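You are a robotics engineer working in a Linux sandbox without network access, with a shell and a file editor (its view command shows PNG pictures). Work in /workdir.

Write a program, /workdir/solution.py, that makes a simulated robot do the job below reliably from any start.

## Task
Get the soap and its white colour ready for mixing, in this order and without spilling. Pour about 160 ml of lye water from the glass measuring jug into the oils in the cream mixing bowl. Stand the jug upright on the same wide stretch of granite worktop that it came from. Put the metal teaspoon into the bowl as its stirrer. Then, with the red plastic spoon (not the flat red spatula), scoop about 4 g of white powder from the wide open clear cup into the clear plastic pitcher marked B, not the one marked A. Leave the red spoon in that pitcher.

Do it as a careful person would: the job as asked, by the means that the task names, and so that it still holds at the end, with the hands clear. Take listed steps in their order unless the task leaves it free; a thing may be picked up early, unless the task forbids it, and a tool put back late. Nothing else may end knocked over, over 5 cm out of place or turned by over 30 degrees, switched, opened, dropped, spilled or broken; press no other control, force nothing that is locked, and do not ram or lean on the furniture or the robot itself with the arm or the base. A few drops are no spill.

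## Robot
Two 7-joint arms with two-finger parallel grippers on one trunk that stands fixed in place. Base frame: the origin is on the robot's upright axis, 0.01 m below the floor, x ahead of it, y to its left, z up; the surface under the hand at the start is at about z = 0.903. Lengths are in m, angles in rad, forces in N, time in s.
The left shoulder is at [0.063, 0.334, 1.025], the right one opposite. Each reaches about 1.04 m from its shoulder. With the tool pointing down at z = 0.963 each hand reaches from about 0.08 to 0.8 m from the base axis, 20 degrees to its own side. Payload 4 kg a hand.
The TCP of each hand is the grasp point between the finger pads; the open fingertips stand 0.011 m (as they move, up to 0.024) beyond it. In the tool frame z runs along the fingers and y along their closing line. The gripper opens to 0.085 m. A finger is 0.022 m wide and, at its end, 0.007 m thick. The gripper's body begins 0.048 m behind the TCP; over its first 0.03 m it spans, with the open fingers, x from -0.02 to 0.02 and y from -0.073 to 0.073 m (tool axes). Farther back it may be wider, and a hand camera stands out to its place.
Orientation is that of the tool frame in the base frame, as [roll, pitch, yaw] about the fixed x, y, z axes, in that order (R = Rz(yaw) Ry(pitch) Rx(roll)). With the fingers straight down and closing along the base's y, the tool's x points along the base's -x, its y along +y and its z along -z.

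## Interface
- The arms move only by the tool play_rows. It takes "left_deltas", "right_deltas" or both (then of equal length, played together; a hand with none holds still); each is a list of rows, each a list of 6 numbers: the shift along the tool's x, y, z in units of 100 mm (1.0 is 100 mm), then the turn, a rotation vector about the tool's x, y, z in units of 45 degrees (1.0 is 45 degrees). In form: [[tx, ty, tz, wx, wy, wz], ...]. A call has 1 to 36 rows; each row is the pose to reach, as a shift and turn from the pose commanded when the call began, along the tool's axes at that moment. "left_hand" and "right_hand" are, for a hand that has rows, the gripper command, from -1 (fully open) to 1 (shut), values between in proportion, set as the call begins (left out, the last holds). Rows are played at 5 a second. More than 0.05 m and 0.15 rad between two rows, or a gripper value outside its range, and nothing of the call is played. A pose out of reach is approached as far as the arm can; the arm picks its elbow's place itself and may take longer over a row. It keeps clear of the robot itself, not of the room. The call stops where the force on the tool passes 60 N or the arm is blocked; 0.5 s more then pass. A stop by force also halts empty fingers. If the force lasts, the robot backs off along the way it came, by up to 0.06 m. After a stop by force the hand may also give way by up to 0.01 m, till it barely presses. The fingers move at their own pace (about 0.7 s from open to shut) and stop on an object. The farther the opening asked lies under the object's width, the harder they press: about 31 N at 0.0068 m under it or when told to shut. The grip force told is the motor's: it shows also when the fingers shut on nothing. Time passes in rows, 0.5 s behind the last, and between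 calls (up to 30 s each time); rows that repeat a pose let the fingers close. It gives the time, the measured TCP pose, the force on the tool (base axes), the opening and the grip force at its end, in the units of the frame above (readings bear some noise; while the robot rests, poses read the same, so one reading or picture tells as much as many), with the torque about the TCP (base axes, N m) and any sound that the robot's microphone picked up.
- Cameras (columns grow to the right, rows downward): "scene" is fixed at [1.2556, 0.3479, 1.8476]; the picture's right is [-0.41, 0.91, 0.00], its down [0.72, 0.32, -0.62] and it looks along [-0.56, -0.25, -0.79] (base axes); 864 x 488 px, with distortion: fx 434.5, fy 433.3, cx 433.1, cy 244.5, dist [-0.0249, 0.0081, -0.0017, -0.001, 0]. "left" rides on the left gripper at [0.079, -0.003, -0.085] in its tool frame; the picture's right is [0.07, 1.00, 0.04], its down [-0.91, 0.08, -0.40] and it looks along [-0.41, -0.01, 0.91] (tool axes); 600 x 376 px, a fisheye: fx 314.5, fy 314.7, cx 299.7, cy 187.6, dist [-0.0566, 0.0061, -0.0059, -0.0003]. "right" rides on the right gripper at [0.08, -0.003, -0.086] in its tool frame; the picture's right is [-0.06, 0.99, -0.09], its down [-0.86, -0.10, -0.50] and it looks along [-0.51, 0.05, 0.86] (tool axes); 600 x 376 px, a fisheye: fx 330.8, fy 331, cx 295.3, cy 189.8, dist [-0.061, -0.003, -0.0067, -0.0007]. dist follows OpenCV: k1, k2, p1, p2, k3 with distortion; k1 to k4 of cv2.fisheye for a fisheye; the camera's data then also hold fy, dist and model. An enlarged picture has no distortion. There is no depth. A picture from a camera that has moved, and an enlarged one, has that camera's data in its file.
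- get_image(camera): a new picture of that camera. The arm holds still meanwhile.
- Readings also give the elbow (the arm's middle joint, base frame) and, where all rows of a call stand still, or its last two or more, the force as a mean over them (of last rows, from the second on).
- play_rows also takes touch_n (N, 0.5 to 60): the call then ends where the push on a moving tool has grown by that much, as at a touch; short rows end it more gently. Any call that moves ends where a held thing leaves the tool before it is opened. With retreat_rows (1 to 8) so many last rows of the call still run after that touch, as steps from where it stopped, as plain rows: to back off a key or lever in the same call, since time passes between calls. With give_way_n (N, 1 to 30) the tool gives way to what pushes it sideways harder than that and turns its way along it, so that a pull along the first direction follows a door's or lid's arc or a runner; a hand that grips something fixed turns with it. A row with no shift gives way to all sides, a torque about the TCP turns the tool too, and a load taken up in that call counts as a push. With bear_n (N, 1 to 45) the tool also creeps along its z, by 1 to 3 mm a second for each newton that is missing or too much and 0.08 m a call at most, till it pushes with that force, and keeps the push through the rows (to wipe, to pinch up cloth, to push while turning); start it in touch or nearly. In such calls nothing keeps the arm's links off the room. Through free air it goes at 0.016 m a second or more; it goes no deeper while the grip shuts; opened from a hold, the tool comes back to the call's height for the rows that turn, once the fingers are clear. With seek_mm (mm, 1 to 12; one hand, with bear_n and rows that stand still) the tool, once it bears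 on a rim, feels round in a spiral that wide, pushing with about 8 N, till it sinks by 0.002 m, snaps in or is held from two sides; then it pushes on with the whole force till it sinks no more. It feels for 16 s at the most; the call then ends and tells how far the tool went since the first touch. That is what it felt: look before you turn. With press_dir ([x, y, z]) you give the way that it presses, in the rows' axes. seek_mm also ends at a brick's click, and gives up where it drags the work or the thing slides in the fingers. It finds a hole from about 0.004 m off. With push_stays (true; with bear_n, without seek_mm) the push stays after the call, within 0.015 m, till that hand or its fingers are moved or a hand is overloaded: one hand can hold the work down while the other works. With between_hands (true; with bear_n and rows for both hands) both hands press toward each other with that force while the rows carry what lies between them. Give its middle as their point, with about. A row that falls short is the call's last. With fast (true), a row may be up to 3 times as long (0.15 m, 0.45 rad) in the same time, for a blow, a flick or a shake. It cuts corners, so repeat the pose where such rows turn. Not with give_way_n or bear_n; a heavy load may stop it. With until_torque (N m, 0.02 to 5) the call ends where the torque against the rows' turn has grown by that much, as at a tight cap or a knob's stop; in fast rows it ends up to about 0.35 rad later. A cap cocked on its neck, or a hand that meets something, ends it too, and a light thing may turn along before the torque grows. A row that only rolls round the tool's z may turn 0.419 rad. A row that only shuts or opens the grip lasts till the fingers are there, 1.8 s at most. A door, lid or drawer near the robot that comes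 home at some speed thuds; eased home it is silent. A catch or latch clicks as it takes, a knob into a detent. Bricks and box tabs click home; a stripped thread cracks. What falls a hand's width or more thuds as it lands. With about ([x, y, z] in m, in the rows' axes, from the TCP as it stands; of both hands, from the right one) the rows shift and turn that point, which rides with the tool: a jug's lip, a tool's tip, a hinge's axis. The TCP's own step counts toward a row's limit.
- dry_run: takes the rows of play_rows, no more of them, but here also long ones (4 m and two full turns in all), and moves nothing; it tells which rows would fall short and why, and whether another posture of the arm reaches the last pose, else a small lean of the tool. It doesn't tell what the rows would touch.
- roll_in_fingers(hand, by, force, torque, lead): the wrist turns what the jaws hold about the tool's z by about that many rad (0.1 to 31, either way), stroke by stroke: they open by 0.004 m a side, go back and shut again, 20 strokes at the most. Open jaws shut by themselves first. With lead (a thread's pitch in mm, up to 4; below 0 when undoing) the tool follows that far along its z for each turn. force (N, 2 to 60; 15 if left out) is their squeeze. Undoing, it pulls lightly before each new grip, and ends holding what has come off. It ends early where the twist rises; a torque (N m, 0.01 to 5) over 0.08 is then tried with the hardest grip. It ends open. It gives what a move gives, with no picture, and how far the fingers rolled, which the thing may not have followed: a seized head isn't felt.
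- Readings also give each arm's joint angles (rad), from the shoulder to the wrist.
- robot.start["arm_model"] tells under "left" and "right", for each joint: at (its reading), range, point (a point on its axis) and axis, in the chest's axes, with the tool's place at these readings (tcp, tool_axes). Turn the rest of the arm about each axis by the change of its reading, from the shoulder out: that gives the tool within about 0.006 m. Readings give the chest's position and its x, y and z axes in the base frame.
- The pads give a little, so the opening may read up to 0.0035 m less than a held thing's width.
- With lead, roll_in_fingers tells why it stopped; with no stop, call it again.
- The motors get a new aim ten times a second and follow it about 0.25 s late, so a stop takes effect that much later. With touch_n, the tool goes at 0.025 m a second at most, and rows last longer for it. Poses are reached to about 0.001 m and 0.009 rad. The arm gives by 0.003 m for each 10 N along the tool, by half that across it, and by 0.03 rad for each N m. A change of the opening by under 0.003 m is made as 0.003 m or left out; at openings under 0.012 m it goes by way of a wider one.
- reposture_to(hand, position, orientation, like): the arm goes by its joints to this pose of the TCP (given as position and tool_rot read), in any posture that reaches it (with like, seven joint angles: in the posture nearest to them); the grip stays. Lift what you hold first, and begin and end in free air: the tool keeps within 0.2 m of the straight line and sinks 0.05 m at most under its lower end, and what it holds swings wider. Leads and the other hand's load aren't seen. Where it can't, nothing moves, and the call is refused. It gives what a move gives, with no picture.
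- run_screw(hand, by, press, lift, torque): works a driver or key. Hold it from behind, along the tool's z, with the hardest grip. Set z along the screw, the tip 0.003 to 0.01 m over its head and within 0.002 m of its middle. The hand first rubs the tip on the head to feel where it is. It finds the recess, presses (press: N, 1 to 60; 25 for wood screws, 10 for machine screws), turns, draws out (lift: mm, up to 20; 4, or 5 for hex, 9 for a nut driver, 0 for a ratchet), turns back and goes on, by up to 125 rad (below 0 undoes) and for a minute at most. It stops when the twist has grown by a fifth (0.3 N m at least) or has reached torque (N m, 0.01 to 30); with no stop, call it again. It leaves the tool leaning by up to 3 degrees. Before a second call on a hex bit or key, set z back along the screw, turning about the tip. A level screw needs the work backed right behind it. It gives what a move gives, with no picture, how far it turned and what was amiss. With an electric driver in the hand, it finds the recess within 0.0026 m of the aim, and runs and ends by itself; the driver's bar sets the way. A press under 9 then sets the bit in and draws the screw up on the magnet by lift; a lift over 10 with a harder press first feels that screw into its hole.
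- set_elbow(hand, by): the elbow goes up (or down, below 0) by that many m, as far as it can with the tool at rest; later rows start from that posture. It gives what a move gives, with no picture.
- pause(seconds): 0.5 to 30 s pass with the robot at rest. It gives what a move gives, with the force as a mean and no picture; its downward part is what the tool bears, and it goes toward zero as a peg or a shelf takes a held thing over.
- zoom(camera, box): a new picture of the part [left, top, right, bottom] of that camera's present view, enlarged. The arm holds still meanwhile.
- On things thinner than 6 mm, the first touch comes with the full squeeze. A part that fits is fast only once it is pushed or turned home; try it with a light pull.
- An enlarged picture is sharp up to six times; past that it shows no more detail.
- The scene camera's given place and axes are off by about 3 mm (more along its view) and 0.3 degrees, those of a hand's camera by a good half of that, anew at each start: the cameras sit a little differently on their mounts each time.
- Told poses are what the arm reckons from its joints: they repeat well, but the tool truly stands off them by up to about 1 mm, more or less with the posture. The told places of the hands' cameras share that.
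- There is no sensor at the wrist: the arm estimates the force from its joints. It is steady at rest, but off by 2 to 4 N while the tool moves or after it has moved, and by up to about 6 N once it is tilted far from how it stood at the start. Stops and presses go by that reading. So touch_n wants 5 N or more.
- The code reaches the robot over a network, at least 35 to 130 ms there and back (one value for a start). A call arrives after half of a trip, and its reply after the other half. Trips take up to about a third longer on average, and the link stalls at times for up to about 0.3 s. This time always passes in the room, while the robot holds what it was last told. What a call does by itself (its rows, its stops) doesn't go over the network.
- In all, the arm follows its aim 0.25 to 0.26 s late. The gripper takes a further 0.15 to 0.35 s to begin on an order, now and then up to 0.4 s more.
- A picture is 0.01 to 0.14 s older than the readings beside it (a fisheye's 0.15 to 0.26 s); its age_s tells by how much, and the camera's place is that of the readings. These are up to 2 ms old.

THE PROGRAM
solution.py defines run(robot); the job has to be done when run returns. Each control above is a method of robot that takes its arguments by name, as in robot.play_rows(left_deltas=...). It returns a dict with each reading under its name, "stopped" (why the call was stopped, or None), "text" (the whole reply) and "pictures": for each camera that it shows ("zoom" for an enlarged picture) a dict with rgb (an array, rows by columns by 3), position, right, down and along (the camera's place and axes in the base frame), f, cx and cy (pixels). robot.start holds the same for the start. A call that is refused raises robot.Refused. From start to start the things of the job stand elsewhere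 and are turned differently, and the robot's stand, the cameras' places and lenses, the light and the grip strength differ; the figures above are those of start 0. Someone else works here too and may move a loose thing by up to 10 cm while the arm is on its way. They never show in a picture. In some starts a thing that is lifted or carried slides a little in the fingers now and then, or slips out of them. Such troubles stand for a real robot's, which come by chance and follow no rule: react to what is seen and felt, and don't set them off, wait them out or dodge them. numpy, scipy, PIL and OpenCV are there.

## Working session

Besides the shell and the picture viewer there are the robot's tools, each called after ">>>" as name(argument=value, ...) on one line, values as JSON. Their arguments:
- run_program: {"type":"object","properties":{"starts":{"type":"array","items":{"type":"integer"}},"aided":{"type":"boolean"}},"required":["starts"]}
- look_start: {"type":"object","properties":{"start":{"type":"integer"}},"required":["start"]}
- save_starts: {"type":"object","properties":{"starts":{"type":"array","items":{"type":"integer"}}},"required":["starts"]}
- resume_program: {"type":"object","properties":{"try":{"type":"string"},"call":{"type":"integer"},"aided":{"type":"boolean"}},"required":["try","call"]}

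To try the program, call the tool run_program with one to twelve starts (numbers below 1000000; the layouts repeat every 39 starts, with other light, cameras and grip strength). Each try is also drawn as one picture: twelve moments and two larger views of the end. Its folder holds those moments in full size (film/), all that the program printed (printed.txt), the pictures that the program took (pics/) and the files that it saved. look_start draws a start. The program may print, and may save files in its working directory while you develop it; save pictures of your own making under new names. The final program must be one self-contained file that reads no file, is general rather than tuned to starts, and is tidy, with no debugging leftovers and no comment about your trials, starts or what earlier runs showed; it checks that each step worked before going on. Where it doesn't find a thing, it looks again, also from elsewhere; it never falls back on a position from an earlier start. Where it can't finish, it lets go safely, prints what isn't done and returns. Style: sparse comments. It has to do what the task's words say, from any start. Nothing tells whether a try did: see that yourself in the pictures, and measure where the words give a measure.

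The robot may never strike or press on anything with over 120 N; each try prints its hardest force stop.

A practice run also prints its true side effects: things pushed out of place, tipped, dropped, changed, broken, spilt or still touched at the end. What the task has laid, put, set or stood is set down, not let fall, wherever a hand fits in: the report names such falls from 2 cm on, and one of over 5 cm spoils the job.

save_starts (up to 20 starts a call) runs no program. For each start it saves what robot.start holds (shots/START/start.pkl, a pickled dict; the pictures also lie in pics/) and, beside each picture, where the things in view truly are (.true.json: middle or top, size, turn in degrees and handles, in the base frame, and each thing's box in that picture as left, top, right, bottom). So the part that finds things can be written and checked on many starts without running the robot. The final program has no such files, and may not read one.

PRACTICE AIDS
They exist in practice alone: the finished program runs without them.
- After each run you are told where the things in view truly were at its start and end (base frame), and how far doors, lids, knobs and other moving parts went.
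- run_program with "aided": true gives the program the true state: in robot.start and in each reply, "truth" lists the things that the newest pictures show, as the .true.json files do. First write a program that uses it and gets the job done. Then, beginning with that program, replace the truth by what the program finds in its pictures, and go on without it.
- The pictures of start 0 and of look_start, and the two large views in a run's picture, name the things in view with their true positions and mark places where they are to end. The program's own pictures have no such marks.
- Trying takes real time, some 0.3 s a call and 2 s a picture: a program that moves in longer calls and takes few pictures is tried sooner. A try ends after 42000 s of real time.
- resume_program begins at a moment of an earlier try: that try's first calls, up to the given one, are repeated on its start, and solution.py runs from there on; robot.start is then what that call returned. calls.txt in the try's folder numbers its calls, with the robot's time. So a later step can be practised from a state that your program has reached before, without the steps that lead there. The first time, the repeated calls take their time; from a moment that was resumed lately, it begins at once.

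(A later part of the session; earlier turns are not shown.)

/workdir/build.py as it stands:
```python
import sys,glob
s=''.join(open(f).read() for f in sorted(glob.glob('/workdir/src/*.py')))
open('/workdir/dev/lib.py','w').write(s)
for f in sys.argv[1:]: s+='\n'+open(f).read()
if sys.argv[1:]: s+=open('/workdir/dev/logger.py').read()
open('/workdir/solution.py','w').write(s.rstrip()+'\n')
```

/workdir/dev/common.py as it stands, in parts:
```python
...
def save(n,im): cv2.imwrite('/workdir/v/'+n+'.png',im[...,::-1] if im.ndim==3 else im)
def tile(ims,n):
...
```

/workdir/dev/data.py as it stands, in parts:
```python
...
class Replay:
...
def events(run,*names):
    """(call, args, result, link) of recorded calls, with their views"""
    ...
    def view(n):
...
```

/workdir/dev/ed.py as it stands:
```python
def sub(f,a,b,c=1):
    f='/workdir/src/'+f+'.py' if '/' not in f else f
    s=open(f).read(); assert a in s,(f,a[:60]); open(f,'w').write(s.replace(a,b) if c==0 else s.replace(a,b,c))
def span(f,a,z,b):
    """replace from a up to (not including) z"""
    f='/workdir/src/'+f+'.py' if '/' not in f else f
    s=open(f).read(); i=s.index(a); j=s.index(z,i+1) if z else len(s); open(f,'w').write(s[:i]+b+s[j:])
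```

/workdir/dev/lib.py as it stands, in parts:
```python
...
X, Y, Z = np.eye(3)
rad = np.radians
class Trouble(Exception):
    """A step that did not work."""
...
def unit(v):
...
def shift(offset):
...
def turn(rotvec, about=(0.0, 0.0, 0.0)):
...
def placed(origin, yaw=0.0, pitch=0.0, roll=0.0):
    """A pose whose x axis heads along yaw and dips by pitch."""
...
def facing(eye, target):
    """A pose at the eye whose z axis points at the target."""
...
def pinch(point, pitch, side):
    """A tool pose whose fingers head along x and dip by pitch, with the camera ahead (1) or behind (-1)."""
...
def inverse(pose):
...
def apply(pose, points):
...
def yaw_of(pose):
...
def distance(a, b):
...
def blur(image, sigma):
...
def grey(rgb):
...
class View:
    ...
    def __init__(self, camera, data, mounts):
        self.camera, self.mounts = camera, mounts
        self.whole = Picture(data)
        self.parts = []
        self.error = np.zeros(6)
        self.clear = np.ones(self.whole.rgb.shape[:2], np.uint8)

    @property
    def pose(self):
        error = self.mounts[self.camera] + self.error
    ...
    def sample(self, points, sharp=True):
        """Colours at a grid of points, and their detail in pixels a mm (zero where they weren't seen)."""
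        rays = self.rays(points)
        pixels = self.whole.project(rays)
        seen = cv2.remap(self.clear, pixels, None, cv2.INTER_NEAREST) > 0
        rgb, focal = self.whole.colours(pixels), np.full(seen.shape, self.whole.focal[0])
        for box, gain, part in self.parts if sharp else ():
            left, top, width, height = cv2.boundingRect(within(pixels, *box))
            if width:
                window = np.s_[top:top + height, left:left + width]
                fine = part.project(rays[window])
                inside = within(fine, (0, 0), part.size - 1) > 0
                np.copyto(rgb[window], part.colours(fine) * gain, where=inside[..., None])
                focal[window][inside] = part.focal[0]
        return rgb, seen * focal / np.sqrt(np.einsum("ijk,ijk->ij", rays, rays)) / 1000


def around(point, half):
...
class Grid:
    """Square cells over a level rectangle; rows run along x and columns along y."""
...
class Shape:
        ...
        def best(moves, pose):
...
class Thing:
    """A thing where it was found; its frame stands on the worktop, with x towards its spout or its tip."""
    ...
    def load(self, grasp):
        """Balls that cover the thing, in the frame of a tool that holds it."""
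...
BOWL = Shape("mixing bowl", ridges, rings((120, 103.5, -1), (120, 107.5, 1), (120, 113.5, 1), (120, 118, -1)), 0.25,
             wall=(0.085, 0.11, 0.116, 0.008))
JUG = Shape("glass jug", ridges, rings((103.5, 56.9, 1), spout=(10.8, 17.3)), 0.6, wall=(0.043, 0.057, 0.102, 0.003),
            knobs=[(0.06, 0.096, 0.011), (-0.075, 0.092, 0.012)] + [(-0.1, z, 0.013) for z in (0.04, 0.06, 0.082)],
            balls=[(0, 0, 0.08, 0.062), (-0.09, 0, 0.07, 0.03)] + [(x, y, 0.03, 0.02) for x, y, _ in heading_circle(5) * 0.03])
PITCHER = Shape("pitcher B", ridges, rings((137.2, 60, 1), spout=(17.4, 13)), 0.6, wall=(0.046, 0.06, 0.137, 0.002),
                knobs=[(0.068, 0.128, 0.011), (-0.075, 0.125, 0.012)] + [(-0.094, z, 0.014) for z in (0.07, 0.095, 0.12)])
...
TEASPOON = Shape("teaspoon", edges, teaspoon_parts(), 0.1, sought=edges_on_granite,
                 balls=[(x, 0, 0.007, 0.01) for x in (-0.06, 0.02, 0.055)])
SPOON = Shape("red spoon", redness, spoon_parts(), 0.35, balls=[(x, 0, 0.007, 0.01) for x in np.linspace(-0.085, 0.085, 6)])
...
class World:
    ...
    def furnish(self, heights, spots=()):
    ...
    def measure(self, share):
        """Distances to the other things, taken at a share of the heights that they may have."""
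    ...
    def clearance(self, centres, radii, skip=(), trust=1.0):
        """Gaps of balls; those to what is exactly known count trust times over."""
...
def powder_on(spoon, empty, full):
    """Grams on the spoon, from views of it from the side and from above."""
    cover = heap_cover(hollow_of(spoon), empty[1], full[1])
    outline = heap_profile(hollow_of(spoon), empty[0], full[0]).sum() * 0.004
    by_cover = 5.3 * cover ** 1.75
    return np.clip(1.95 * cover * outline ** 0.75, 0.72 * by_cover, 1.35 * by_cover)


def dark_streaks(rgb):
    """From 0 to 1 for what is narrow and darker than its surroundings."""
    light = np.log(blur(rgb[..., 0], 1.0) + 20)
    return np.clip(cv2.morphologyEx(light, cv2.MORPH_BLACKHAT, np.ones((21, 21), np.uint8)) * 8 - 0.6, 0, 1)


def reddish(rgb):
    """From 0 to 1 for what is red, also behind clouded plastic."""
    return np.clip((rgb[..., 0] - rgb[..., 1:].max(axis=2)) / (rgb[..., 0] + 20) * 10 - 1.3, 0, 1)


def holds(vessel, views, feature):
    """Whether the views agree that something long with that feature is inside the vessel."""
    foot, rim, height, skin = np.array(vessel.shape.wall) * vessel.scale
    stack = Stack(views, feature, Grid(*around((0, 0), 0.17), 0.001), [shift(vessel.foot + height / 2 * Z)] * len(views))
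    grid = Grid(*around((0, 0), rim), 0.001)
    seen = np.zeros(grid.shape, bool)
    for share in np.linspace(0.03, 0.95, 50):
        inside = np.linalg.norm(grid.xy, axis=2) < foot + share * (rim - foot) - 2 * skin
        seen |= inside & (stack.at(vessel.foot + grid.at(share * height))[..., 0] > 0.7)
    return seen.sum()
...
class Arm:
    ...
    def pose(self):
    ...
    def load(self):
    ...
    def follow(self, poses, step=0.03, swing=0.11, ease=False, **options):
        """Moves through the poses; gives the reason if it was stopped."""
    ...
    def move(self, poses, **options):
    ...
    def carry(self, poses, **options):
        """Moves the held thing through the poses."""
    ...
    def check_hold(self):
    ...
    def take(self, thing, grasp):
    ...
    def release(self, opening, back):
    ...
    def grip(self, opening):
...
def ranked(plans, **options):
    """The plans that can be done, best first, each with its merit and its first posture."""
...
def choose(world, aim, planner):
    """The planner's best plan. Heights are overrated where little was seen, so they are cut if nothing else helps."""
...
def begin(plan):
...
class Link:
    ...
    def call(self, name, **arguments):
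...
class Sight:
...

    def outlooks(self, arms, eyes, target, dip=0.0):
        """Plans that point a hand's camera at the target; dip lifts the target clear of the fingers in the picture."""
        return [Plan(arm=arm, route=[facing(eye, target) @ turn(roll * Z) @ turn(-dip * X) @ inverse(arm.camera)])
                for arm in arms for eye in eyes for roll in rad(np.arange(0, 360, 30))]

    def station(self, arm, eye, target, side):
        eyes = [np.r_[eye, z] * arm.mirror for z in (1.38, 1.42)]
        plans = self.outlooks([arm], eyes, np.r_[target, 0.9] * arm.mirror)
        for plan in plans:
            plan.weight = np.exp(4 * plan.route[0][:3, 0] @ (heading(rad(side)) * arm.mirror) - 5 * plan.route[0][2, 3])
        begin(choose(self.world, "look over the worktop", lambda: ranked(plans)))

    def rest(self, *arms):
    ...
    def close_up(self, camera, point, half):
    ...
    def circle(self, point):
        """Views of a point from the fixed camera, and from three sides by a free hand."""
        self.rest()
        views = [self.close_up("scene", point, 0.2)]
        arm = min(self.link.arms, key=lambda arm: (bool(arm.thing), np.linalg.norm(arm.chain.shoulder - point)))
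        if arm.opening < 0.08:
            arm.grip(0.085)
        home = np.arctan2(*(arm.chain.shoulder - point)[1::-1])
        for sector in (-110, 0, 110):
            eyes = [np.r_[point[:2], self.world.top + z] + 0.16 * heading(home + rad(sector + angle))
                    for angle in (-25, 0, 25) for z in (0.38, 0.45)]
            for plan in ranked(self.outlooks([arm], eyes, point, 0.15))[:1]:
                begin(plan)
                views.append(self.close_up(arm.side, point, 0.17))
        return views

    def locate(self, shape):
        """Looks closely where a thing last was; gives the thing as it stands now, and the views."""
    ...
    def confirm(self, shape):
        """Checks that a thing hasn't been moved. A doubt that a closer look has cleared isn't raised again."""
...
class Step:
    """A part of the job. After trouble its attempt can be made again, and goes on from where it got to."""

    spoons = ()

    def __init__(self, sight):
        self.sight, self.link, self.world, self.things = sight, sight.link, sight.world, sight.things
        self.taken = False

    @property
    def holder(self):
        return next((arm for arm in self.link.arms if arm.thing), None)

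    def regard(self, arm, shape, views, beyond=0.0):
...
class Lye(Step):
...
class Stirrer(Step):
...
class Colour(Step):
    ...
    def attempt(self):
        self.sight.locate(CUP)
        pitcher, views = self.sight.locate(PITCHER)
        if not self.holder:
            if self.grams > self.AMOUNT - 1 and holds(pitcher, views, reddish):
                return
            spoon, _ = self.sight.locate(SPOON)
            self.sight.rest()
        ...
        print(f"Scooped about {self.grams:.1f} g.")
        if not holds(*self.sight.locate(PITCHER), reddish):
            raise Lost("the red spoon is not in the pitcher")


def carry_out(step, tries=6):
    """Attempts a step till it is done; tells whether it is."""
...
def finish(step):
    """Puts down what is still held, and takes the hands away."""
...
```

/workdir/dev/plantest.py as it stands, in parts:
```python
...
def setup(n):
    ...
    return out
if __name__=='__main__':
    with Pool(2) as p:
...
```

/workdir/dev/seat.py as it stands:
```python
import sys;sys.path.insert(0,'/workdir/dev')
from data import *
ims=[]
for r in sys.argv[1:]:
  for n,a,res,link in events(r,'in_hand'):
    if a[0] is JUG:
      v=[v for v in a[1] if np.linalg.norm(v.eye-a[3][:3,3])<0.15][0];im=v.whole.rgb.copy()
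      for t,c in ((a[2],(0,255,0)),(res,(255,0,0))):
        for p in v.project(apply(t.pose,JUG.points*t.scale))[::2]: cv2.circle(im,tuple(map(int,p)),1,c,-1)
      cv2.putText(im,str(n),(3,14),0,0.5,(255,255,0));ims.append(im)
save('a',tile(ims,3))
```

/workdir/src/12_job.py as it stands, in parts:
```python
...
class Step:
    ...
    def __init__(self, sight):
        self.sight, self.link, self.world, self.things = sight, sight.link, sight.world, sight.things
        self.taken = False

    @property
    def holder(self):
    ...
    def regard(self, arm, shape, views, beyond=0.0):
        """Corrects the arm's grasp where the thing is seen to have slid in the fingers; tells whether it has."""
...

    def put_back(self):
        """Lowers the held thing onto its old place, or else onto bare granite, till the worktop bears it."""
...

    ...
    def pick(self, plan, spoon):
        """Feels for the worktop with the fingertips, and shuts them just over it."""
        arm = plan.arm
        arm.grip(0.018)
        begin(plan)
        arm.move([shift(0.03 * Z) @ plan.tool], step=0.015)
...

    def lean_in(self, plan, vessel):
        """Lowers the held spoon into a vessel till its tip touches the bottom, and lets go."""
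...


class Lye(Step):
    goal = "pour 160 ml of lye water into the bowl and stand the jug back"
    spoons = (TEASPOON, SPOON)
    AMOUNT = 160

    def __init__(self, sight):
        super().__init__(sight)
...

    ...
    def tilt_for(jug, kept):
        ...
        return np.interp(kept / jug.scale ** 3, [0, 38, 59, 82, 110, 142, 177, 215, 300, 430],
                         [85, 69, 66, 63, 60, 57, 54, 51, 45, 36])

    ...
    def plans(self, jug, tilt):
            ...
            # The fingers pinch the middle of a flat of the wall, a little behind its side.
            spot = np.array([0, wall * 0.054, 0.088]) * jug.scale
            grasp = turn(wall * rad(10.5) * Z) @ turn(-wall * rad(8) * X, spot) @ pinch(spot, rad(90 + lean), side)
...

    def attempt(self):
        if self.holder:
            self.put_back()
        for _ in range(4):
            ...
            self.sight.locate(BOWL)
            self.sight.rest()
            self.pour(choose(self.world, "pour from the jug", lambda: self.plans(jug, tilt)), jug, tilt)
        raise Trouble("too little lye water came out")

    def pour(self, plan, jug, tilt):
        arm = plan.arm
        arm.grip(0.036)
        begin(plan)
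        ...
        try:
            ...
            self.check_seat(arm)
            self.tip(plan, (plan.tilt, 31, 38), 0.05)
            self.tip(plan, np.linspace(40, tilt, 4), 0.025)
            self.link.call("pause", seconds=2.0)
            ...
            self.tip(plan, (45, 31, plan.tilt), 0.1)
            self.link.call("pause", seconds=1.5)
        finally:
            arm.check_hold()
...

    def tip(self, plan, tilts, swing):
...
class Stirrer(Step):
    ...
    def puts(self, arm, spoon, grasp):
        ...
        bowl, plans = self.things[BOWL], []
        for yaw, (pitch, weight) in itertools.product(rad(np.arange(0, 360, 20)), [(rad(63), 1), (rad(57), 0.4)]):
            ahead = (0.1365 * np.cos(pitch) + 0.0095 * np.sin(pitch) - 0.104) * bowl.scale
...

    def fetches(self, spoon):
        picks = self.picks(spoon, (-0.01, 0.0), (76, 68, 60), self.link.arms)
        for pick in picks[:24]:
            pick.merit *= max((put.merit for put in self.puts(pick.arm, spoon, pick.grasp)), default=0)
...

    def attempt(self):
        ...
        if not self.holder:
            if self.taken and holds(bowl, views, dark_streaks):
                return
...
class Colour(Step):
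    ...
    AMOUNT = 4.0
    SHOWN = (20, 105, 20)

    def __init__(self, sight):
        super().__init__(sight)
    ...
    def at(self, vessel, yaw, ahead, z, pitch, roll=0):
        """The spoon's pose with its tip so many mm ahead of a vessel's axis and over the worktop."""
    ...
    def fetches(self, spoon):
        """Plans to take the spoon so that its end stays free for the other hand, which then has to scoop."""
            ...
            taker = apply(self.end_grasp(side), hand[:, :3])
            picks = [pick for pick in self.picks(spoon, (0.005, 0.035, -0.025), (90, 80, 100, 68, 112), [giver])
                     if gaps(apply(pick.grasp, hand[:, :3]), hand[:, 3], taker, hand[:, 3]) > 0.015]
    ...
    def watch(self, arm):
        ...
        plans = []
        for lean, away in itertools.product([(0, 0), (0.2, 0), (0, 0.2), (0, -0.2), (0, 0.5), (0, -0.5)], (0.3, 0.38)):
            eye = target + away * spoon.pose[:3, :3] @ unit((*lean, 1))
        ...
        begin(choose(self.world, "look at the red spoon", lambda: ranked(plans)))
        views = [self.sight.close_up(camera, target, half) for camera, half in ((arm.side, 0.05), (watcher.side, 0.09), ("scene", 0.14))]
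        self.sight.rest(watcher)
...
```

View /workdir/v/a.png

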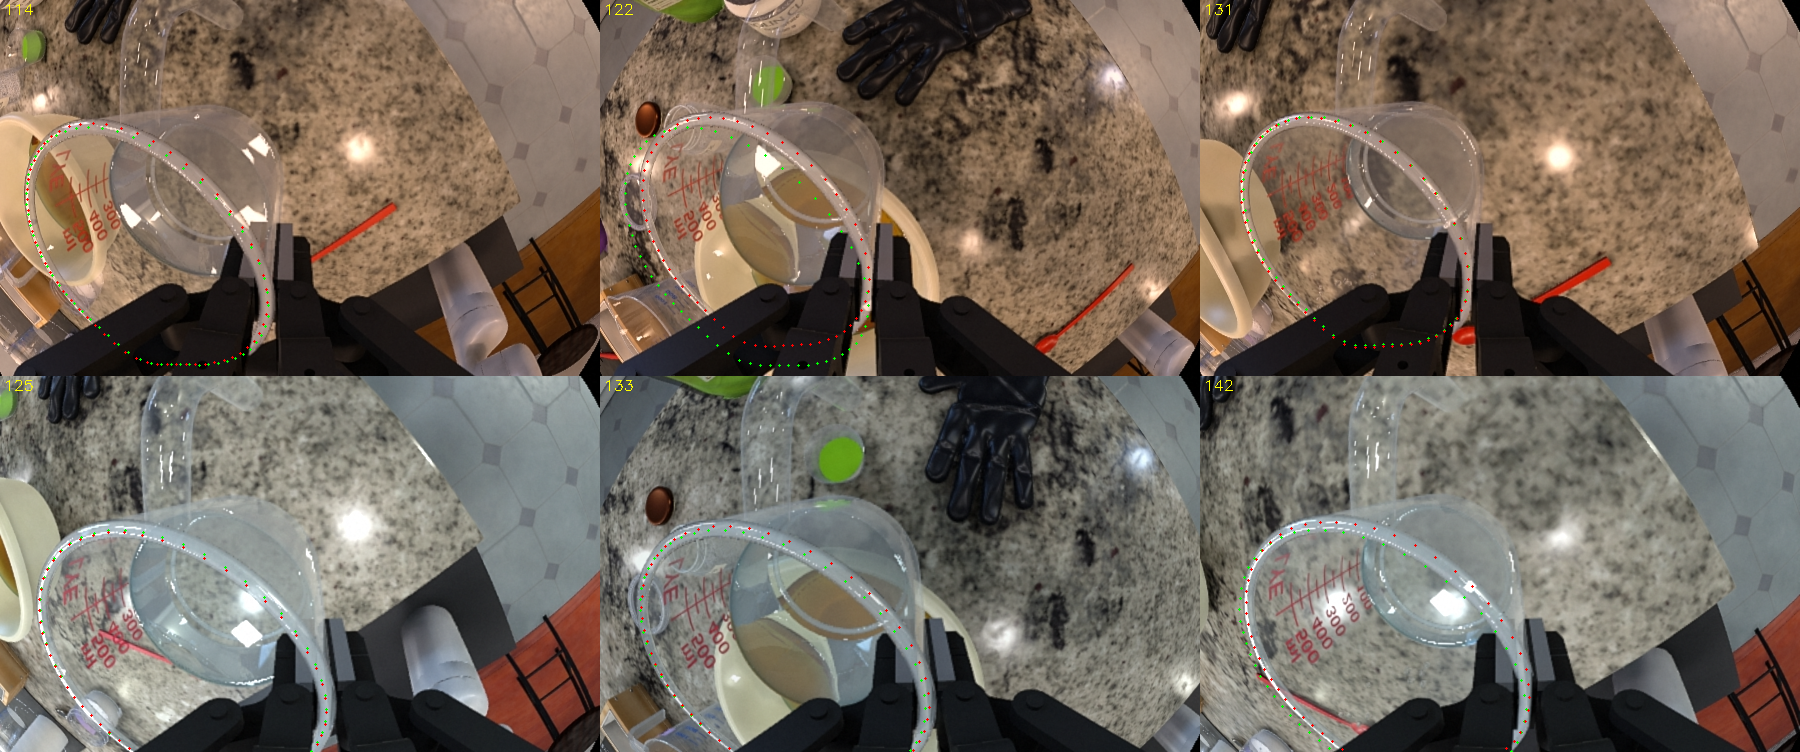

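```bash
cd /workdir && export OPENBLAS_NUM_THREADS=1 && PYTHONPATH=dev:$PYTHONPATH python3 - <<'E'
from ed import *
span('12_job','    def put_back','    def lean_in','''    def put_down(self, near=None):
        """Lowers the held thing onto its old place or the given one, or else onto bare granite near it."""
        arm, thing, plans = self.holder, self.holder.thing, []
        near, filled = thing.pose if near is None else near, thing.shape is JUG
        spots = sorted([near[:3, 3], *self.world.spots], key=lambda spot: np.linalg.norm(spot - near[:3, 3]))
        for spot, swing, pitch in itertools.product(spots[:150:5], range(0, 360, 45), (0,) if filled else (0, 22)):
            if np.linalg.norm(spot - self.things[BOWL].foot) > 0.12:
                place = placed(spot, yaw_of(near) + rad(swing))
                tool = place @ turn(rad(pitch) * Y, thing.shape.reach * X) @ arm.grasp
                route = [shift(z * Z) @ tool for z in ((arm.pose - tool)[2, 3] if filled else 0.1, 0.025)]
                weight = np.exp(-np.dot(distance(near, place), (100, 5)) - pitch)
                plans.append(Plan(arm=arm, place=place, tool=tool, route=[arm.pose] * filled + route, weight=weight))
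        plan = choose(self.world, f"put the {thing.shape.name} down",
                      lambda: ranked(plans, steps=10, here=filled, skip=(thing.shape,), trust=4))
        if filled:
            arm.move(plan.route[1:2], step=0.02, ease=True)
            arm.carry([shift(0.04 * Z) @ plan.place], step=0.005, touch_n=12)
            self.check_seat(arm)
            plan.tool = plan.place @ arm.grasp
        else:
            begin(plan)
        arm.move([shift(0.025 * Z) @ plan.tool], step=0.01, swing=0.05)
        arm.follow([shift(-0.012 * Z) @ plan.tool], step=0.0015, touch_n=7)
        thing.pose = plan.place
        self.things[thing.shape] = thing
        arm.release(0.036 if filled else 0.018, 0.07)

    def check_seat(self, arm):
        self.regard(arm, JUG, [self.link.view(arm.side)], beyond=0.005)

    def picks(self, spoon, spots, pitches, arms):
        """Plans to take a lying spoon by its handle, at spots (x, height). The first spot and pitch are liked best."""
        plans = []
        for (x, z), pitch, side, roll in itertools.product(spots, pitches, (1, -1), (0, 8, -8, 15, -15)):
            lift, slant = 0.001 + 0.011 * abs(np.cos(rad(pitch))), 0.016 * abs(rad(roll))
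            if lift + slant < z - 0.0022:
                grasp = pinch((x, 0, lift), rad(pitch), side) @ shift(-0.024 * Z)
                tool = shift(slant * Z) @ spoon.pose @ turn(rad(roll) * X) @ grasp
                weight = 0.96 ** abs(pitch - pitches[0]) * 0.9 ** abs(roll) * (1 - 10 * abs(x - spots[0][0]))
                route = [shift(height * Z) @ tool for height in (0.08, 0.01)]
                plans += [Plan(arm=arm, grasp=grasp, tool=tool, slant=slant, weight=weight, route=route) for arm in arms]
        return ranked(plans, steps=3, opening=0.018, trust=4)

    def pick(self, plan, spoon):
        """Feels for the worktop with the fingertips, and shuts them just over it."""
        arm = plan.arm
        arm.grip(0.018)
        begin(plan)
        arm.move([shift(0.03 * Z) @ plan.tool], step=0.015)
        self.sight.confirm(spoon.shape)
        arm.move([shift(0.008 * Z) @ plan.tool], step=0.005, touch_n=12)
        arm.follow([shift(-0.007 * Z) @ plan.tool], step=0.001, touch_n=5)
        arm.move([shift((0.001 - 0.4 * plan.slant) * Z) @ arm.pose])
        arm.take(spoon, plan.grasp)
        arm.move(plan.route[:1], step=0.012, ease=True)
        arm.check_hold()

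''')
sub('12_job','put_back()','put_down()',0)
sub('12_job','''        self.taken = False
''','''        self.reached = False
''')
sub('12_job','''        arm = plan.arm
        begin(plan)
        self.sight.confirm(vessel)''','''        arm, self.reached = plan.arm, True
        begin(plan)
        self.sight.confirm(vessel)''')
sub('12_job','if self.taken and holds','if self.reached and holds')
sub('12_job','[85, 69, 66, 63, 60, 57, 54, 51, 45, 36]','[84, 68, 65, 62, 59, 56, 53, 50, 44, 35]')
sub('12_job','wall * 0.054, 0.088]','wall * 0.0536, 0.085]')
sub('12_job','''            self.tip(plan, (plan.tilt, 31, 38), 0.05)
''','''            if arm.grasp[2, 3] > 0.105:
                raise Trouble("the jug has slid too far in the fingers")
            self.tip(plan, (plan.tilt, 31, 38), 0.05)
            self.check_seat(arm)
''')
sub('12_job','''            self.link.call("pause", seconds=1.5)
''','''            self.link.call("pause", seconds=1.0)
            self.check_seat(arm)
''')
sub('12_job','[(rad(63), 1), (rad(57), 0.4)]','[(rad(60), 1), (rad(56), 0.4)]')
span('12_job','''        picks = self.picks(spoon, (-0.01, 0.0)''','''        for pick in''','''        picks = self.picks(spoon, self.SPOTS, (76, 68, 60), self.link.arms)
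''')
sub('12_job','''    spoons = (TEASPOON, SPOON)

    def puts(''','''    spoons = (TEASPOON, SPOON)
    SPOTS = [(-0.008, 0.008), (0.0, 0.01)]

    def puts(''')
sub('12_job','''    def attempt(self):
        bowl, views = self.sight.locate(BOWL)''','''    def make_room(self, spoon):
        """Lays a teaspoon that can't be taken at a slant on a roomier place."""
        def room(spot):
            others = [np.linalg.norm(thing.foot - spot) - 0.06 for thing in self.things.values() if thing is not spoon]
            return min(self.world.clearance(spot[None] + 0.06 * Z, 0)[0], *others) - 0.15 * np.hypot(spot[0] - 0.42, spot[1])

        self.pick(choose(self.world, "take the teaspoon",
                         lambda: self.picks(spoon, self.SPOTS, (80, 90, 70, 102), self.link.arms)), spoon)
        self.put_down(placed(max([spoon.foot, *self.world.spots], key=room)))

    def attempt(self):
        bowl, views = self.sight.locate(BOWL)''')
sub('12_job','''            self.sight.rest()
            self.pick(choose(self.world, "take the teaspoon", lambda: self.fetches''','''            self.sight.rest()
            self.world.measure(1.0)
            if not any(plan.merit > 0.1 for plan in self.fetches(spoon)):
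                self.make_room(spoon)
                spoon, _ = self.sight.locate(TEASPOON)
                self.sight.rest()
            self.pick(choose(self.world, "take the teaspoon", lambda: self.fetches''')
sub('12_job','self.picks(spoon, (0.005, 0.035, -0.025), (90','self.picks(spoon, self.SPOTS, (90')
sub('12_job','''    SHOWN = (20, 105, 20)
''','''    SHOWN = (20, 105, 20)
    SPOTS = [(0.005, 0.0078), (0.035, 0.009), (-0.025, 0.0066)]
''')
span('12_job','''        for lean, away in itertools.product([(0, 0)''','''        views = [self.sight.close_up(camera, target''','''        up = spoon.pose[:3, 2]
        toward = unit(np.cross(np.cross(up, watcher.chain.shoulder - target), up))
        for lean, away in itertools.product((0, 0.2, -0.2, 0.45), (0.3, 0.38, 0.23)):
            for plan in self.sight.outlooks(watcher, [target + away * unit(up + lean * toward)], target, 0.15, (0, -0.55, 0.55)):
                plan.weight *= 0.02 ** abs(lean)
                plans.append(plan)
        begin(choose(self.world, "look at the red spoon", lambda: ranked(plans)))
''')
span('11_sight','    def outlooks','    def station','''    def outlooks(self, arm, eyes, target, dip=0.0, pans=(0.0,)):
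        """Plans that point a hand's camera at the target; dip and pan take it off the middle of the picture."""
        return [Plan(arm=arm, weight=1 - abs(pan),
                     route=[facing(eye, target) @ turn(roll * Z) @ turn(pan * Y - dip * X) @ inverse(arm.camera)])
                for eye in eyes for roll in rad(np.arange(0, 360, 30)) for pan in pans]

''')
sub('11_sight','self.outlooks([arm], eyes, np.r_','self.outlooks(arm, eyes, np.r_')
sub('11_sight','self.outlooks([arm], eyes, point, 0.15)','self.outlooks(arm, eyes, point, 0.15, (0, -0.45, 0.45))')
sub('09_amounts','1.95 * cover * outline ** 0.75','1.53 * cover ** 0.75 * outline ** 0.875')
span('09_amounts','def dark_streaks','def reddish','''def dark_streaks(rgb):
    """From 0 to 1 for what is narrow and darker than most of its surroundings."""
    light = blur(rgb[..., 0], 1.0)
    usual = ndimage.percentile_filter(light[::3, ::3], 35, 17)
    return np.clip(np.log((cv2.resize(usual, light.shape[::-1]) + 20) / (light + 20)) * 10 - 0.4, 0, 1)


''')
E
python3 build.py exp/trace.py && cat > dev/holds.py <<'E'
import sys;sys.path.insert(0,'/workdir/dev')
from data import *
ims=[]
for r in sys.argv[1:]:
  print(r,end=' ');k=0
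  for n,a,res,link in events(r,'search'):
    if len(a[2])>6 or not res or a[1] not in (BOWL,PITCHER): continue
    k+=1
    if k>7: break
    f=dark_streaks if a[1] is BOWL else reddish
    print(n,a[1].name[0],holds(res[0],a[2],f),end='; ')
    if k>1:
      P=apply(shift(res[0].foot+0.06*Z),Grid(*around((0,0),0.12),0.001).at(0))
      for v in a[2][:3]:
        rgb=v.sample(P)[0];ims+=[np.uint8(rgb.clip(0,255))[::2,::2],np.uint8(np.dstack([f(rgb)*255]*3))[::2,::2]]
  print()
save('a',tile(ims,12))
E
python3 dev/holds.py 029_start10007 029_start20011; python3 - <<'E'
import pickle,numpy as np
F,R=pickle.load(open('/tmp/cal.pkl','rb'))
for r in F: X=F[r];g=1.53*X[:,0]**.75*(X[:,1]/100)**.875;print(g.round(1),g.sum(),R[r][-1]-R[r][0])
E
```

```text
029_start10007 111 m 0; 175 m 0; 232 m 307; 260 p 0; 435 p 572; 
029_start20011 100 m 1; 164 m 0; 211 m 0; 240 p 0; 322 p 0; 356 p 0; 388 p 0; 
[3.1 0.8 4.2 0.7 0.6 1.3 1.9 0.7 1.5] 14.728870865801834 14
[2.6 0.5 3.5 1.1 0.6 0.8 1.3 0.9 1.8] 13.230368907692256 14
```

View /workdir/v/a.png

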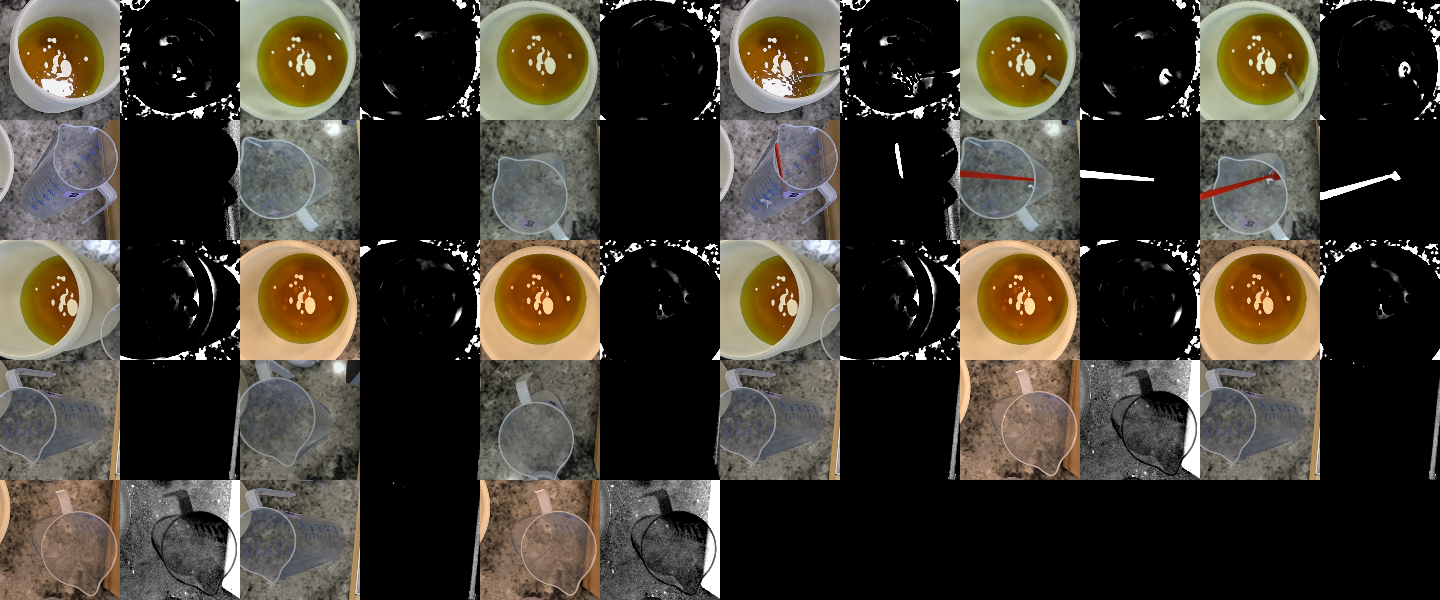

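```bash
cd /workdir && export OPENBLAS_NUM_THREADS=1 && python3 - <<'E'
import glob,cv2,numpy as np
for c in ('scene','left','right'):
    A=[]
    for f in glob.glob(f'shots/*/pics/000_{c}.png'):
        im=np.float32(cv2.imread(f)[::4,::4,::-1])+5;A.append(np.median(im/im.mean(2,keepdims=True),axis=(0,1)))
    print(c,np.mean(A,0).round(3),np.std(A,0).round(3))
for r in ('029_start20011','028_start3926'):
  for c in ('left','right'):
    A=[]
    for f in glob.glob(f'runs/{r}/pics/*_{c}.png'):
        im=np.float32(cv2.imread(f)[::4,::4,::-1])+5;A.append(np.median(im/im.mean(2,keepdims=True),axis=(0,1)))
    print(r,c,np.mean(A,0).round(3),np.std(A,0).round(3),np.ptp(A,axis=0).round(3))
E
PYTHONPATH=dev:$PYTHONPATH python3 - <<'E'
from ed import *
sub('05_view','''        self.clear = np.ones(self.whole.rgb.shape[:2], np.uint8)
''','''        self.clear = np.ones(self.whole.rgb.shape[:2], np.uint8)
        colours = self.whole.rgb[::4, ::4] + np.float32(5)
        self.balance = np.float32([1.04, 1, 0.95]) / np.median(colours / grey(colours)[..., None], axis=(0, 1))
''')
sub('05_view','return rgb, seen * focal','return rgb * self.balance, seen * focal')
span('09_amounts','def dark_streaks','def reddish','''def metallic(rgb):
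    """From 0 to 1 for what is darker than its surroundings in the bowl, or greyer and no brighter."""
    light = np.log(blur(rgb, 1.0) + 20)
    light -= cv2.resize(ndimage.percentile_filter(light[::3, ::3], 40, (15, 15, 1)), light.shape[1::-1])
    return np.clip(np.maximum(-light[..., 0] * 10, (light[..., 0] < 0.15) * light[..., 2] * 2.5) - 0.5, 0, 1)


''')
sub('12_job','dark_streaks','metallic',0);sub('/workdir/dev/holds.py','dark_streaks','metallic')
sub('09_amounts','* 10 - 1.3, 0, 1)','* 10 - 1.5, 0, 1)')
sub('09_amounts','[..., 0] > 0.7)','[..., 0] > 0.6)')
E
python3 build.py exp/trace.py;python3 dev/holds.py 029_start10007 029_start20011; cat > /tmp/h.py <<'E'
import sys;sys.path.insert(0,'/workdir/dev')
from data import *
for r,ns in (('022_start39',(227,232,235,239)),('022_start41',(375,379,382,385))):
  link=next(events(r));l=[l.split() for l in open(f'runs/{r}/out.txt') if 'mixing bowl' in l][0]
  print(holds(Thing(BOWL,placed([float(x) for x in l[7:10]]),1,1),[link.at(n) for n in ns],metallic))
E
python3 /tmp/h.py
```

```text
scene [1.009 1.004 0.991] [0.048 0.027 0.047]
left [1.049 1.015 0.938] [0.031 0.024 0.034]
right [1.04  1.022 0.939] [0.036 0.023 0.027]
029_start20011 left [1.035 1.023 0.951] [0.01  0.002 0.016] [0.032 0.009 0.057]
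029_start20011 right [1.204 0.986 0.81 ] [0.016 0.002 0.021] [0.07  0.012 0.088]
028_start3926 left [1.073 0.987 0.943] [0.007 0.004 0.01 ] [0.047 0.021 0.066]
028_start3926 right [1.083 0.997 0.916] [0.002 0.001 0.002] [0.009 0.006 0.01 ]
029_start10007 111 m 65; 175 m 910; 232 m 2006; 260 p 0; 435 p 818; 
029_start20011 100 m 85; 164 m 282; 211 m 370; 240 p 0; 322 p 0; 356 p 0; 388 p 0; 
3105
2802
```

View /workdir/v/a.png

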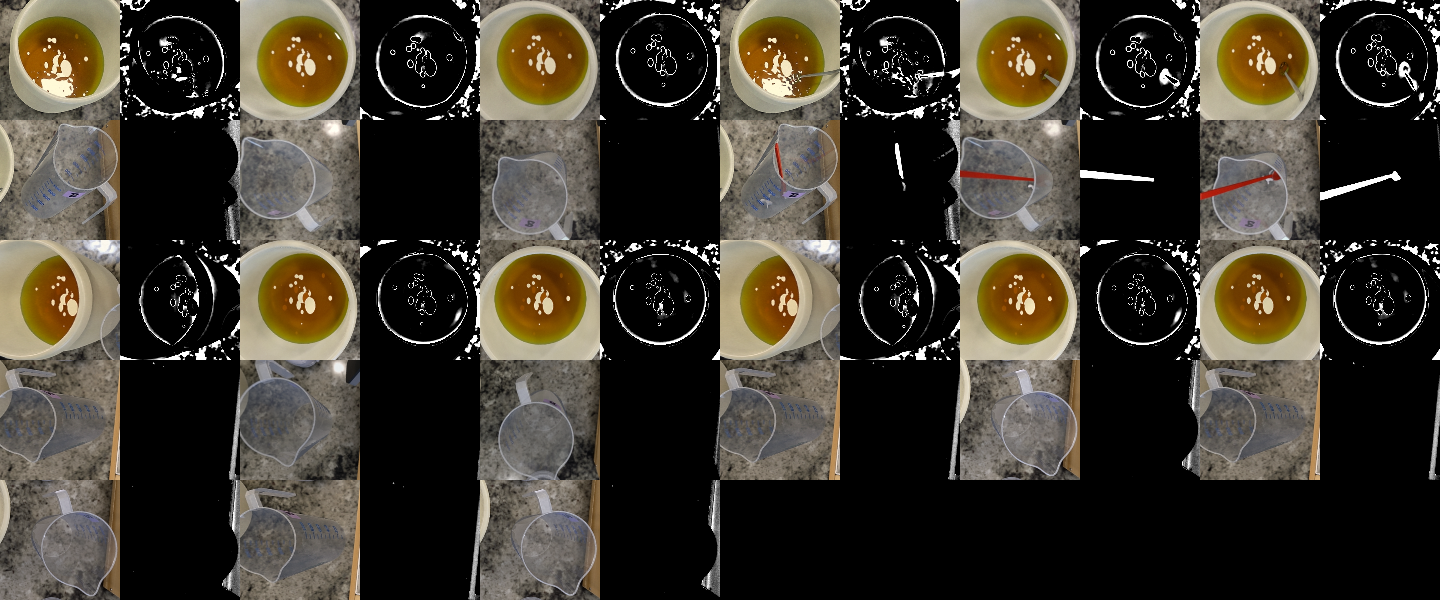

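```bash
cd /workdir && export OPENBLAS_NUM_THREADS=1 && PYTHONPATH=dev:$PYTHONPATH python3 - <<'E'
from ed import *
sub('09_amounts','''    return np.clip(np.maximum(-light[..., 0] * 10, (light[..., 0] < 0.15) * light[..., 2] * 2.5) - 0.5, 0, 1)
''','''    darker, greyer = -light[..., 0] * 10, (cv2.dilate(light[..., 0], None) < 0.15) * light[..., 2] * 2.5
    return ndimage.grey_opening(np.clip(np.maximum(darker, greyer) - 0.5, 0, 1), 3)
''')
E
python3 build.py exp/trace.py;python3 dev/holds.py 029_start10007 029_start20011;python3 /tmp/h.py; python3 dev/calfit.py; python3 dev/calreg.py | head -3;  time python3 dev/plantest.py b
```

```text
029_start10007 111 m 0; 175 m 72; 232 m 554; 260 p 0; 435 p 818; 
029_start20011 100 m 0; 164 m 16; 211 m 23; 240 p 0; 322 p 0; 356 p 0; 388 p 0; 
2429
2551
0.473 0.25 1.25 0 0.85 2.9 0.7 4.3 0.8 0.5 1.2 1.8 0.8 1.4 2.3 0.5 3.3 1.4 0.8 0.8 1.4 0.9 1.7
0.475 0.5 1 0 1.196 2.9 0.8 4.1 0.8 0.6 1.3 1.9 0.8 1.5 2.4 0.6 3.3 1.3 0.7 0.9 1.3 1.0 1.8
0.482 0.75 1 0 1.384 3.2 0.7 4.5 0.7 0.5 1.2 1.8 0.7 1.5 2.6 0.5 3.6 1.2 0.6 0.8 1.3 0.9 1.8
 0* | r 0.86 w1.00 put 0.94 2s
 1* | l 0.28 w1.00 put 0.93 0s
 2* | l 0.53 w1.00 put 0.94 1s
 3  | l 0.92 w1.00 put 0.95 1s
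 4  | l 0.89 w1.00 put 0.92 1s
 5* | l 0.08 w0.40 put 0.38 0s
 6  | r 0.89 w1.00 put 0.95 1s
 7* | l 0.90 w1.00 put 0.95 1s
 8  | l 0.91 w1.00 put 0.94 1s
 9* | l 0.31 w1.00 put 0.94 SHARE0.6 1s
10  | l 0.89 w1.00 put 0.94 1s
11* | l 0.87 w1.00 put 0.92 1s
12  | l 0.09 w0.40 put 0.41 1s
13* | l 0.89 w1.00 put 0.94 2s
14* | l 0.34 w1.00 put 0.92 1s
15  | l 0.88 w1.00 put 0.92 2s
16* | l 0.63 w1.00 put 0.94 1s
17* | l 0.58 w1.00 put 0.92 1s
18  | l 0.51 w1.00 put 0.92 1s
19* | l 0.24 w1.00 put 0.95 1s
20* | l 0.83 w1.00 put 0.94 1s
21  | l 0.55 w1.00 put 0.94 1s
22  | l 0.70 w1.00 put 0.94 1s
23  | l 0.30 w1.00 put 0.92 1s
24* | l 0.44 w1.00 put 0.92 1s
25  | l 0.86 w1.00 put 0.94 1s
26  | l 0.37 w1.00 put 0.92 1s
27  | l 0.88 w1.00 put 0.94 1s
28  | l 0.44 w1.00 put 0.94 1s
29  | l 0.80 w1.00 put 0.95 1s
30  | r 0.86 w1.00 put 0.93 1s
31  | r 0.86 w1.00 put 0.92 2s
32  | l 0.67 w1.00 put 0.93 1s
33  | l 0.88 w1.00 put 0.92 1s
34  | l 0.83 w1.00 put 0.95 1s
35  | r 0.88 w1.00 put 0.94 1s
36  | r 0.82 w1.00 put 0.92 2s
37  | l 0.86 w1.00 put 0.92 1s
38  | l 0.63 w0.72 put 0.95 2s
real	0m27.525s
user	0m52.139s
sys	0m0.845s
```

```bash
cd /workdir && export OPENBLAS_NUM_THREADS=1 && PYTHONPATH=dev:$PYTHONPATH python3 - <<'E'
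from ed import *
sub('09_amounts','''def holds(vessel, views, feature):
    """Whether the views agree that something long with that feature is inside the vessel."""''','''def area_in(vessel, views, feature):
    """The mm² over which the views agree that something with that feature is inside the vessel."""''')
sub('12_job','holds(bowl, views, metallic)','area_in(bowl, views, metallic) > self.SEEN')
sub('12_job','not holds(*self.sight.locate(BOWL), metallic)','area_in(*self.sight.locate(BOWL), metallic) <= self.SEEN')
sub('12_job','holds(pitcher, views, reddish)','area_in(pitcher, views, reddish) > self.SEEN')
sub('12_job','not holds(*self.sight.locate(PITCHER), reddish)','area_in(*self.sight.locate(PITCHER), reddish) <= self.SEEN')
sub('12_job','''    spoons = ()
''','''    spoons = ()
    SEEN = 110
''')
sub('/workdir/dev/holds.py','holds(','area_in(');sub('/workdir/exp/trace.py',"'holds'","'area_in'",0)
E
python3 build.py; cat > dev/fakeall.py <<'E'
# whole job, kinematics only, on true layouts (or on the worlds of traced runs): fakeall.py [layouts|runs]
import sys;sys.path.insert(0,'/workdir/dev')
from plantest import *
import lib,io,contextlib
def one(n):
    S,tag=setup(int(n.split('start')[-1])%39);W=S.world;log=[]
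    if 'start' in n:
        f=sorted(glob.glob(f'/workdir/runs/{n}/heights*.npy'),key=lambda f:int(f.split('heights')[1][:-4]))[0]
        link=next(events(n,'lye_in'))[3];W.top=link.world.top;W.things.clear();W.things.update(link.world.things);W.furnish(np.float32(np.load(f))/200)
    P=Grid((0.27,-0.35),(0.62,0.36),0.024).at(W.top).reshape(-1,3);W.spots=P[W.clearance(P+0.07*Z,0)>0.055]
    def locate(shape): S.circle(W.things[shape].middle);return W.things[shape],[]
    S.locate=locate;S.confirm=lambda s:None;amounts=[290,130]
    lib.area_in=lambda*a:999;lib.lye_in=lambda*a:amounts[len(amounts)>1 and any('glass' in l for l in log)];lib.powder_on=lambda*a:4.0;Step.regard=lambda*a,**k:False;lib.face_up=lambda*a:True
    def ch(w,aim,p):
        r=choose(w,aim,p)
        if 'worktop' not in aim: log.append('%s %.2f%s'%(aim.replace('the ','').replace('red spoon','R').replace('teaspoon','T')[:12],r.merit,'' if w.share==1 else '!%.1f'%w.share))
        return r
    lib.choose=ch;out=io.StringIO()
    with contextlib.redirect_stdout(out):
        try:
            for st in (Lye(S),Stirrer(S),Colour(S)):
                if not carry_out(st,1): break
            finish(Step(S))
        except KeyError as e: print('unseen')
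    return '%s%s '%(n,tag)+'|'.join(dict.fromkeys(l for l in log if float(l.split()[-1].split('!')[0])<0.5 or '!' in l))+' '+out.getvalue().replace('Poured about 160 ml.\n','').replace('Scooped about 4.0 g.\n','').strip()
if __name__=='__main__':
    with Pool(2) as p:
        for o in p.imap(one,sys.argv[1:] or map(str,range(39))): print(o,flush=True)
E
time python3 dev/fakeall.py 029_start20011 029_start10007; time timeout 560 python3 dev/fakeall.py
```

```text
029_start20011  take T 0.47|look at R 0.18 
029_start10007  take T 0.25|leave R in p 0.34 
0*  Trouble: there is no way to pour from the jug.
1* take T 0.28 !! 61 left slack 0.04 err 0.0 [ 0.0873  1.0442  0.0009  0.3116 -0.122   2.0017 -0.5098]
2*  
3   
4   
5* take T 0.43|put T down 0.44|take R 0.42 
6   
7* take R 0.45|scoop 0.49 
8   
9* take T 0.45 
10   
11*  
12  put T down 0.03 
13*  
14* take T 0.34|take R 0.25 
15  take R 0.38 
16* pour from ju 0.20|put glass ju 0.17|take R 0.47 
17* pour from ju 0.49 
18  take R 0.09 
19* take T 0.24|take R 0.45|scoop 0.48 !! 63 left slack 0.01 err 0.0 [-0.2961 -0.2569  0.0512  2.5206 -0.2866  0.7778 -1.8848]
  !! 64 left slack 0.01 err 0.0 [-0.2966 -0.2595  0.0506  2.5179 -0.2852  0.7829 -1.887 ]
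  !! 65 left slack 0.01 err 0.0 [-0.2966 -0.2595  0.0506  2.5179 -0.2852  0.7829 -1.887 ]
  !! 66 left slack 0.02 err 0.0 [-0.3189 -0.402   0.0262  2.2766 -0.2213  1.1549 -2.0041]
20* take R 0.28 
21   
22   
23  take T 0.30|leave R in p 0.34 !! 59 left slack 0.03 err 0.0 [-1.2143 -0.2559 -1.1024  2.4988 -0.1655  0.5634  2.659 ]
  !! 60 left slack 0.03 err 0.0 [-1.2067 -0.2589 -1.0926  2.4965 -0.1678  0.5692  2.6627]
  !! 61 left slack 0.03 err 0.0 [-1.2067 -0.2589 -1.0926  2.4965 -0.1678  0.5692  2.6627]
  !! 62 left slack 0.04 err 0.0 [-0.9782 -0.4412 -0.6975  2.2824 -0.2156  0.9875  2.823 ]
24* take T 0.44|take R 0.30 
25   
26  take T 0.37|take R 0.46 !! 61 left slack 0.04 err 0.0 [ 0.4571 -0.0659  0.0469  2.4922 -0.2113  0.5035 -2.5219]
  !! 62 left slack 0.04 err 0.0 [ 0.4568 -0.0688  0.0465  2.4899 -0.209   0.5086 -2.5245]
  !! 63 left slack 0.04 err 0.0 [ 0.4568 -0.0688  0.0465  2.4899 -0.209   0.5086 -2.5245]
  !! 64 left slack 0.05 err 0.0 [ 0.438  -0.2485  0.0231  2.2749 -0.125   0.8973 -2.634 ]
27   
28  take T 0.44 
29  pour from ju 0.31|take R 0.47 
30   
31  leave R in p 0.33 
32   
33  take R 0.24 
34   
35   
36   
37   
38  take R 0.19|scoop 0.23 
real	0m19.019s
user	0m31.462s
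sys	0m1.154s

real	4m54.688s
user	9m17.179s
sys	0m13.037s
```

```bash
cd /workdir && python3 build.py exp/trace.py && python3 -m py_compile solution.py
```

```text
(no output)
```

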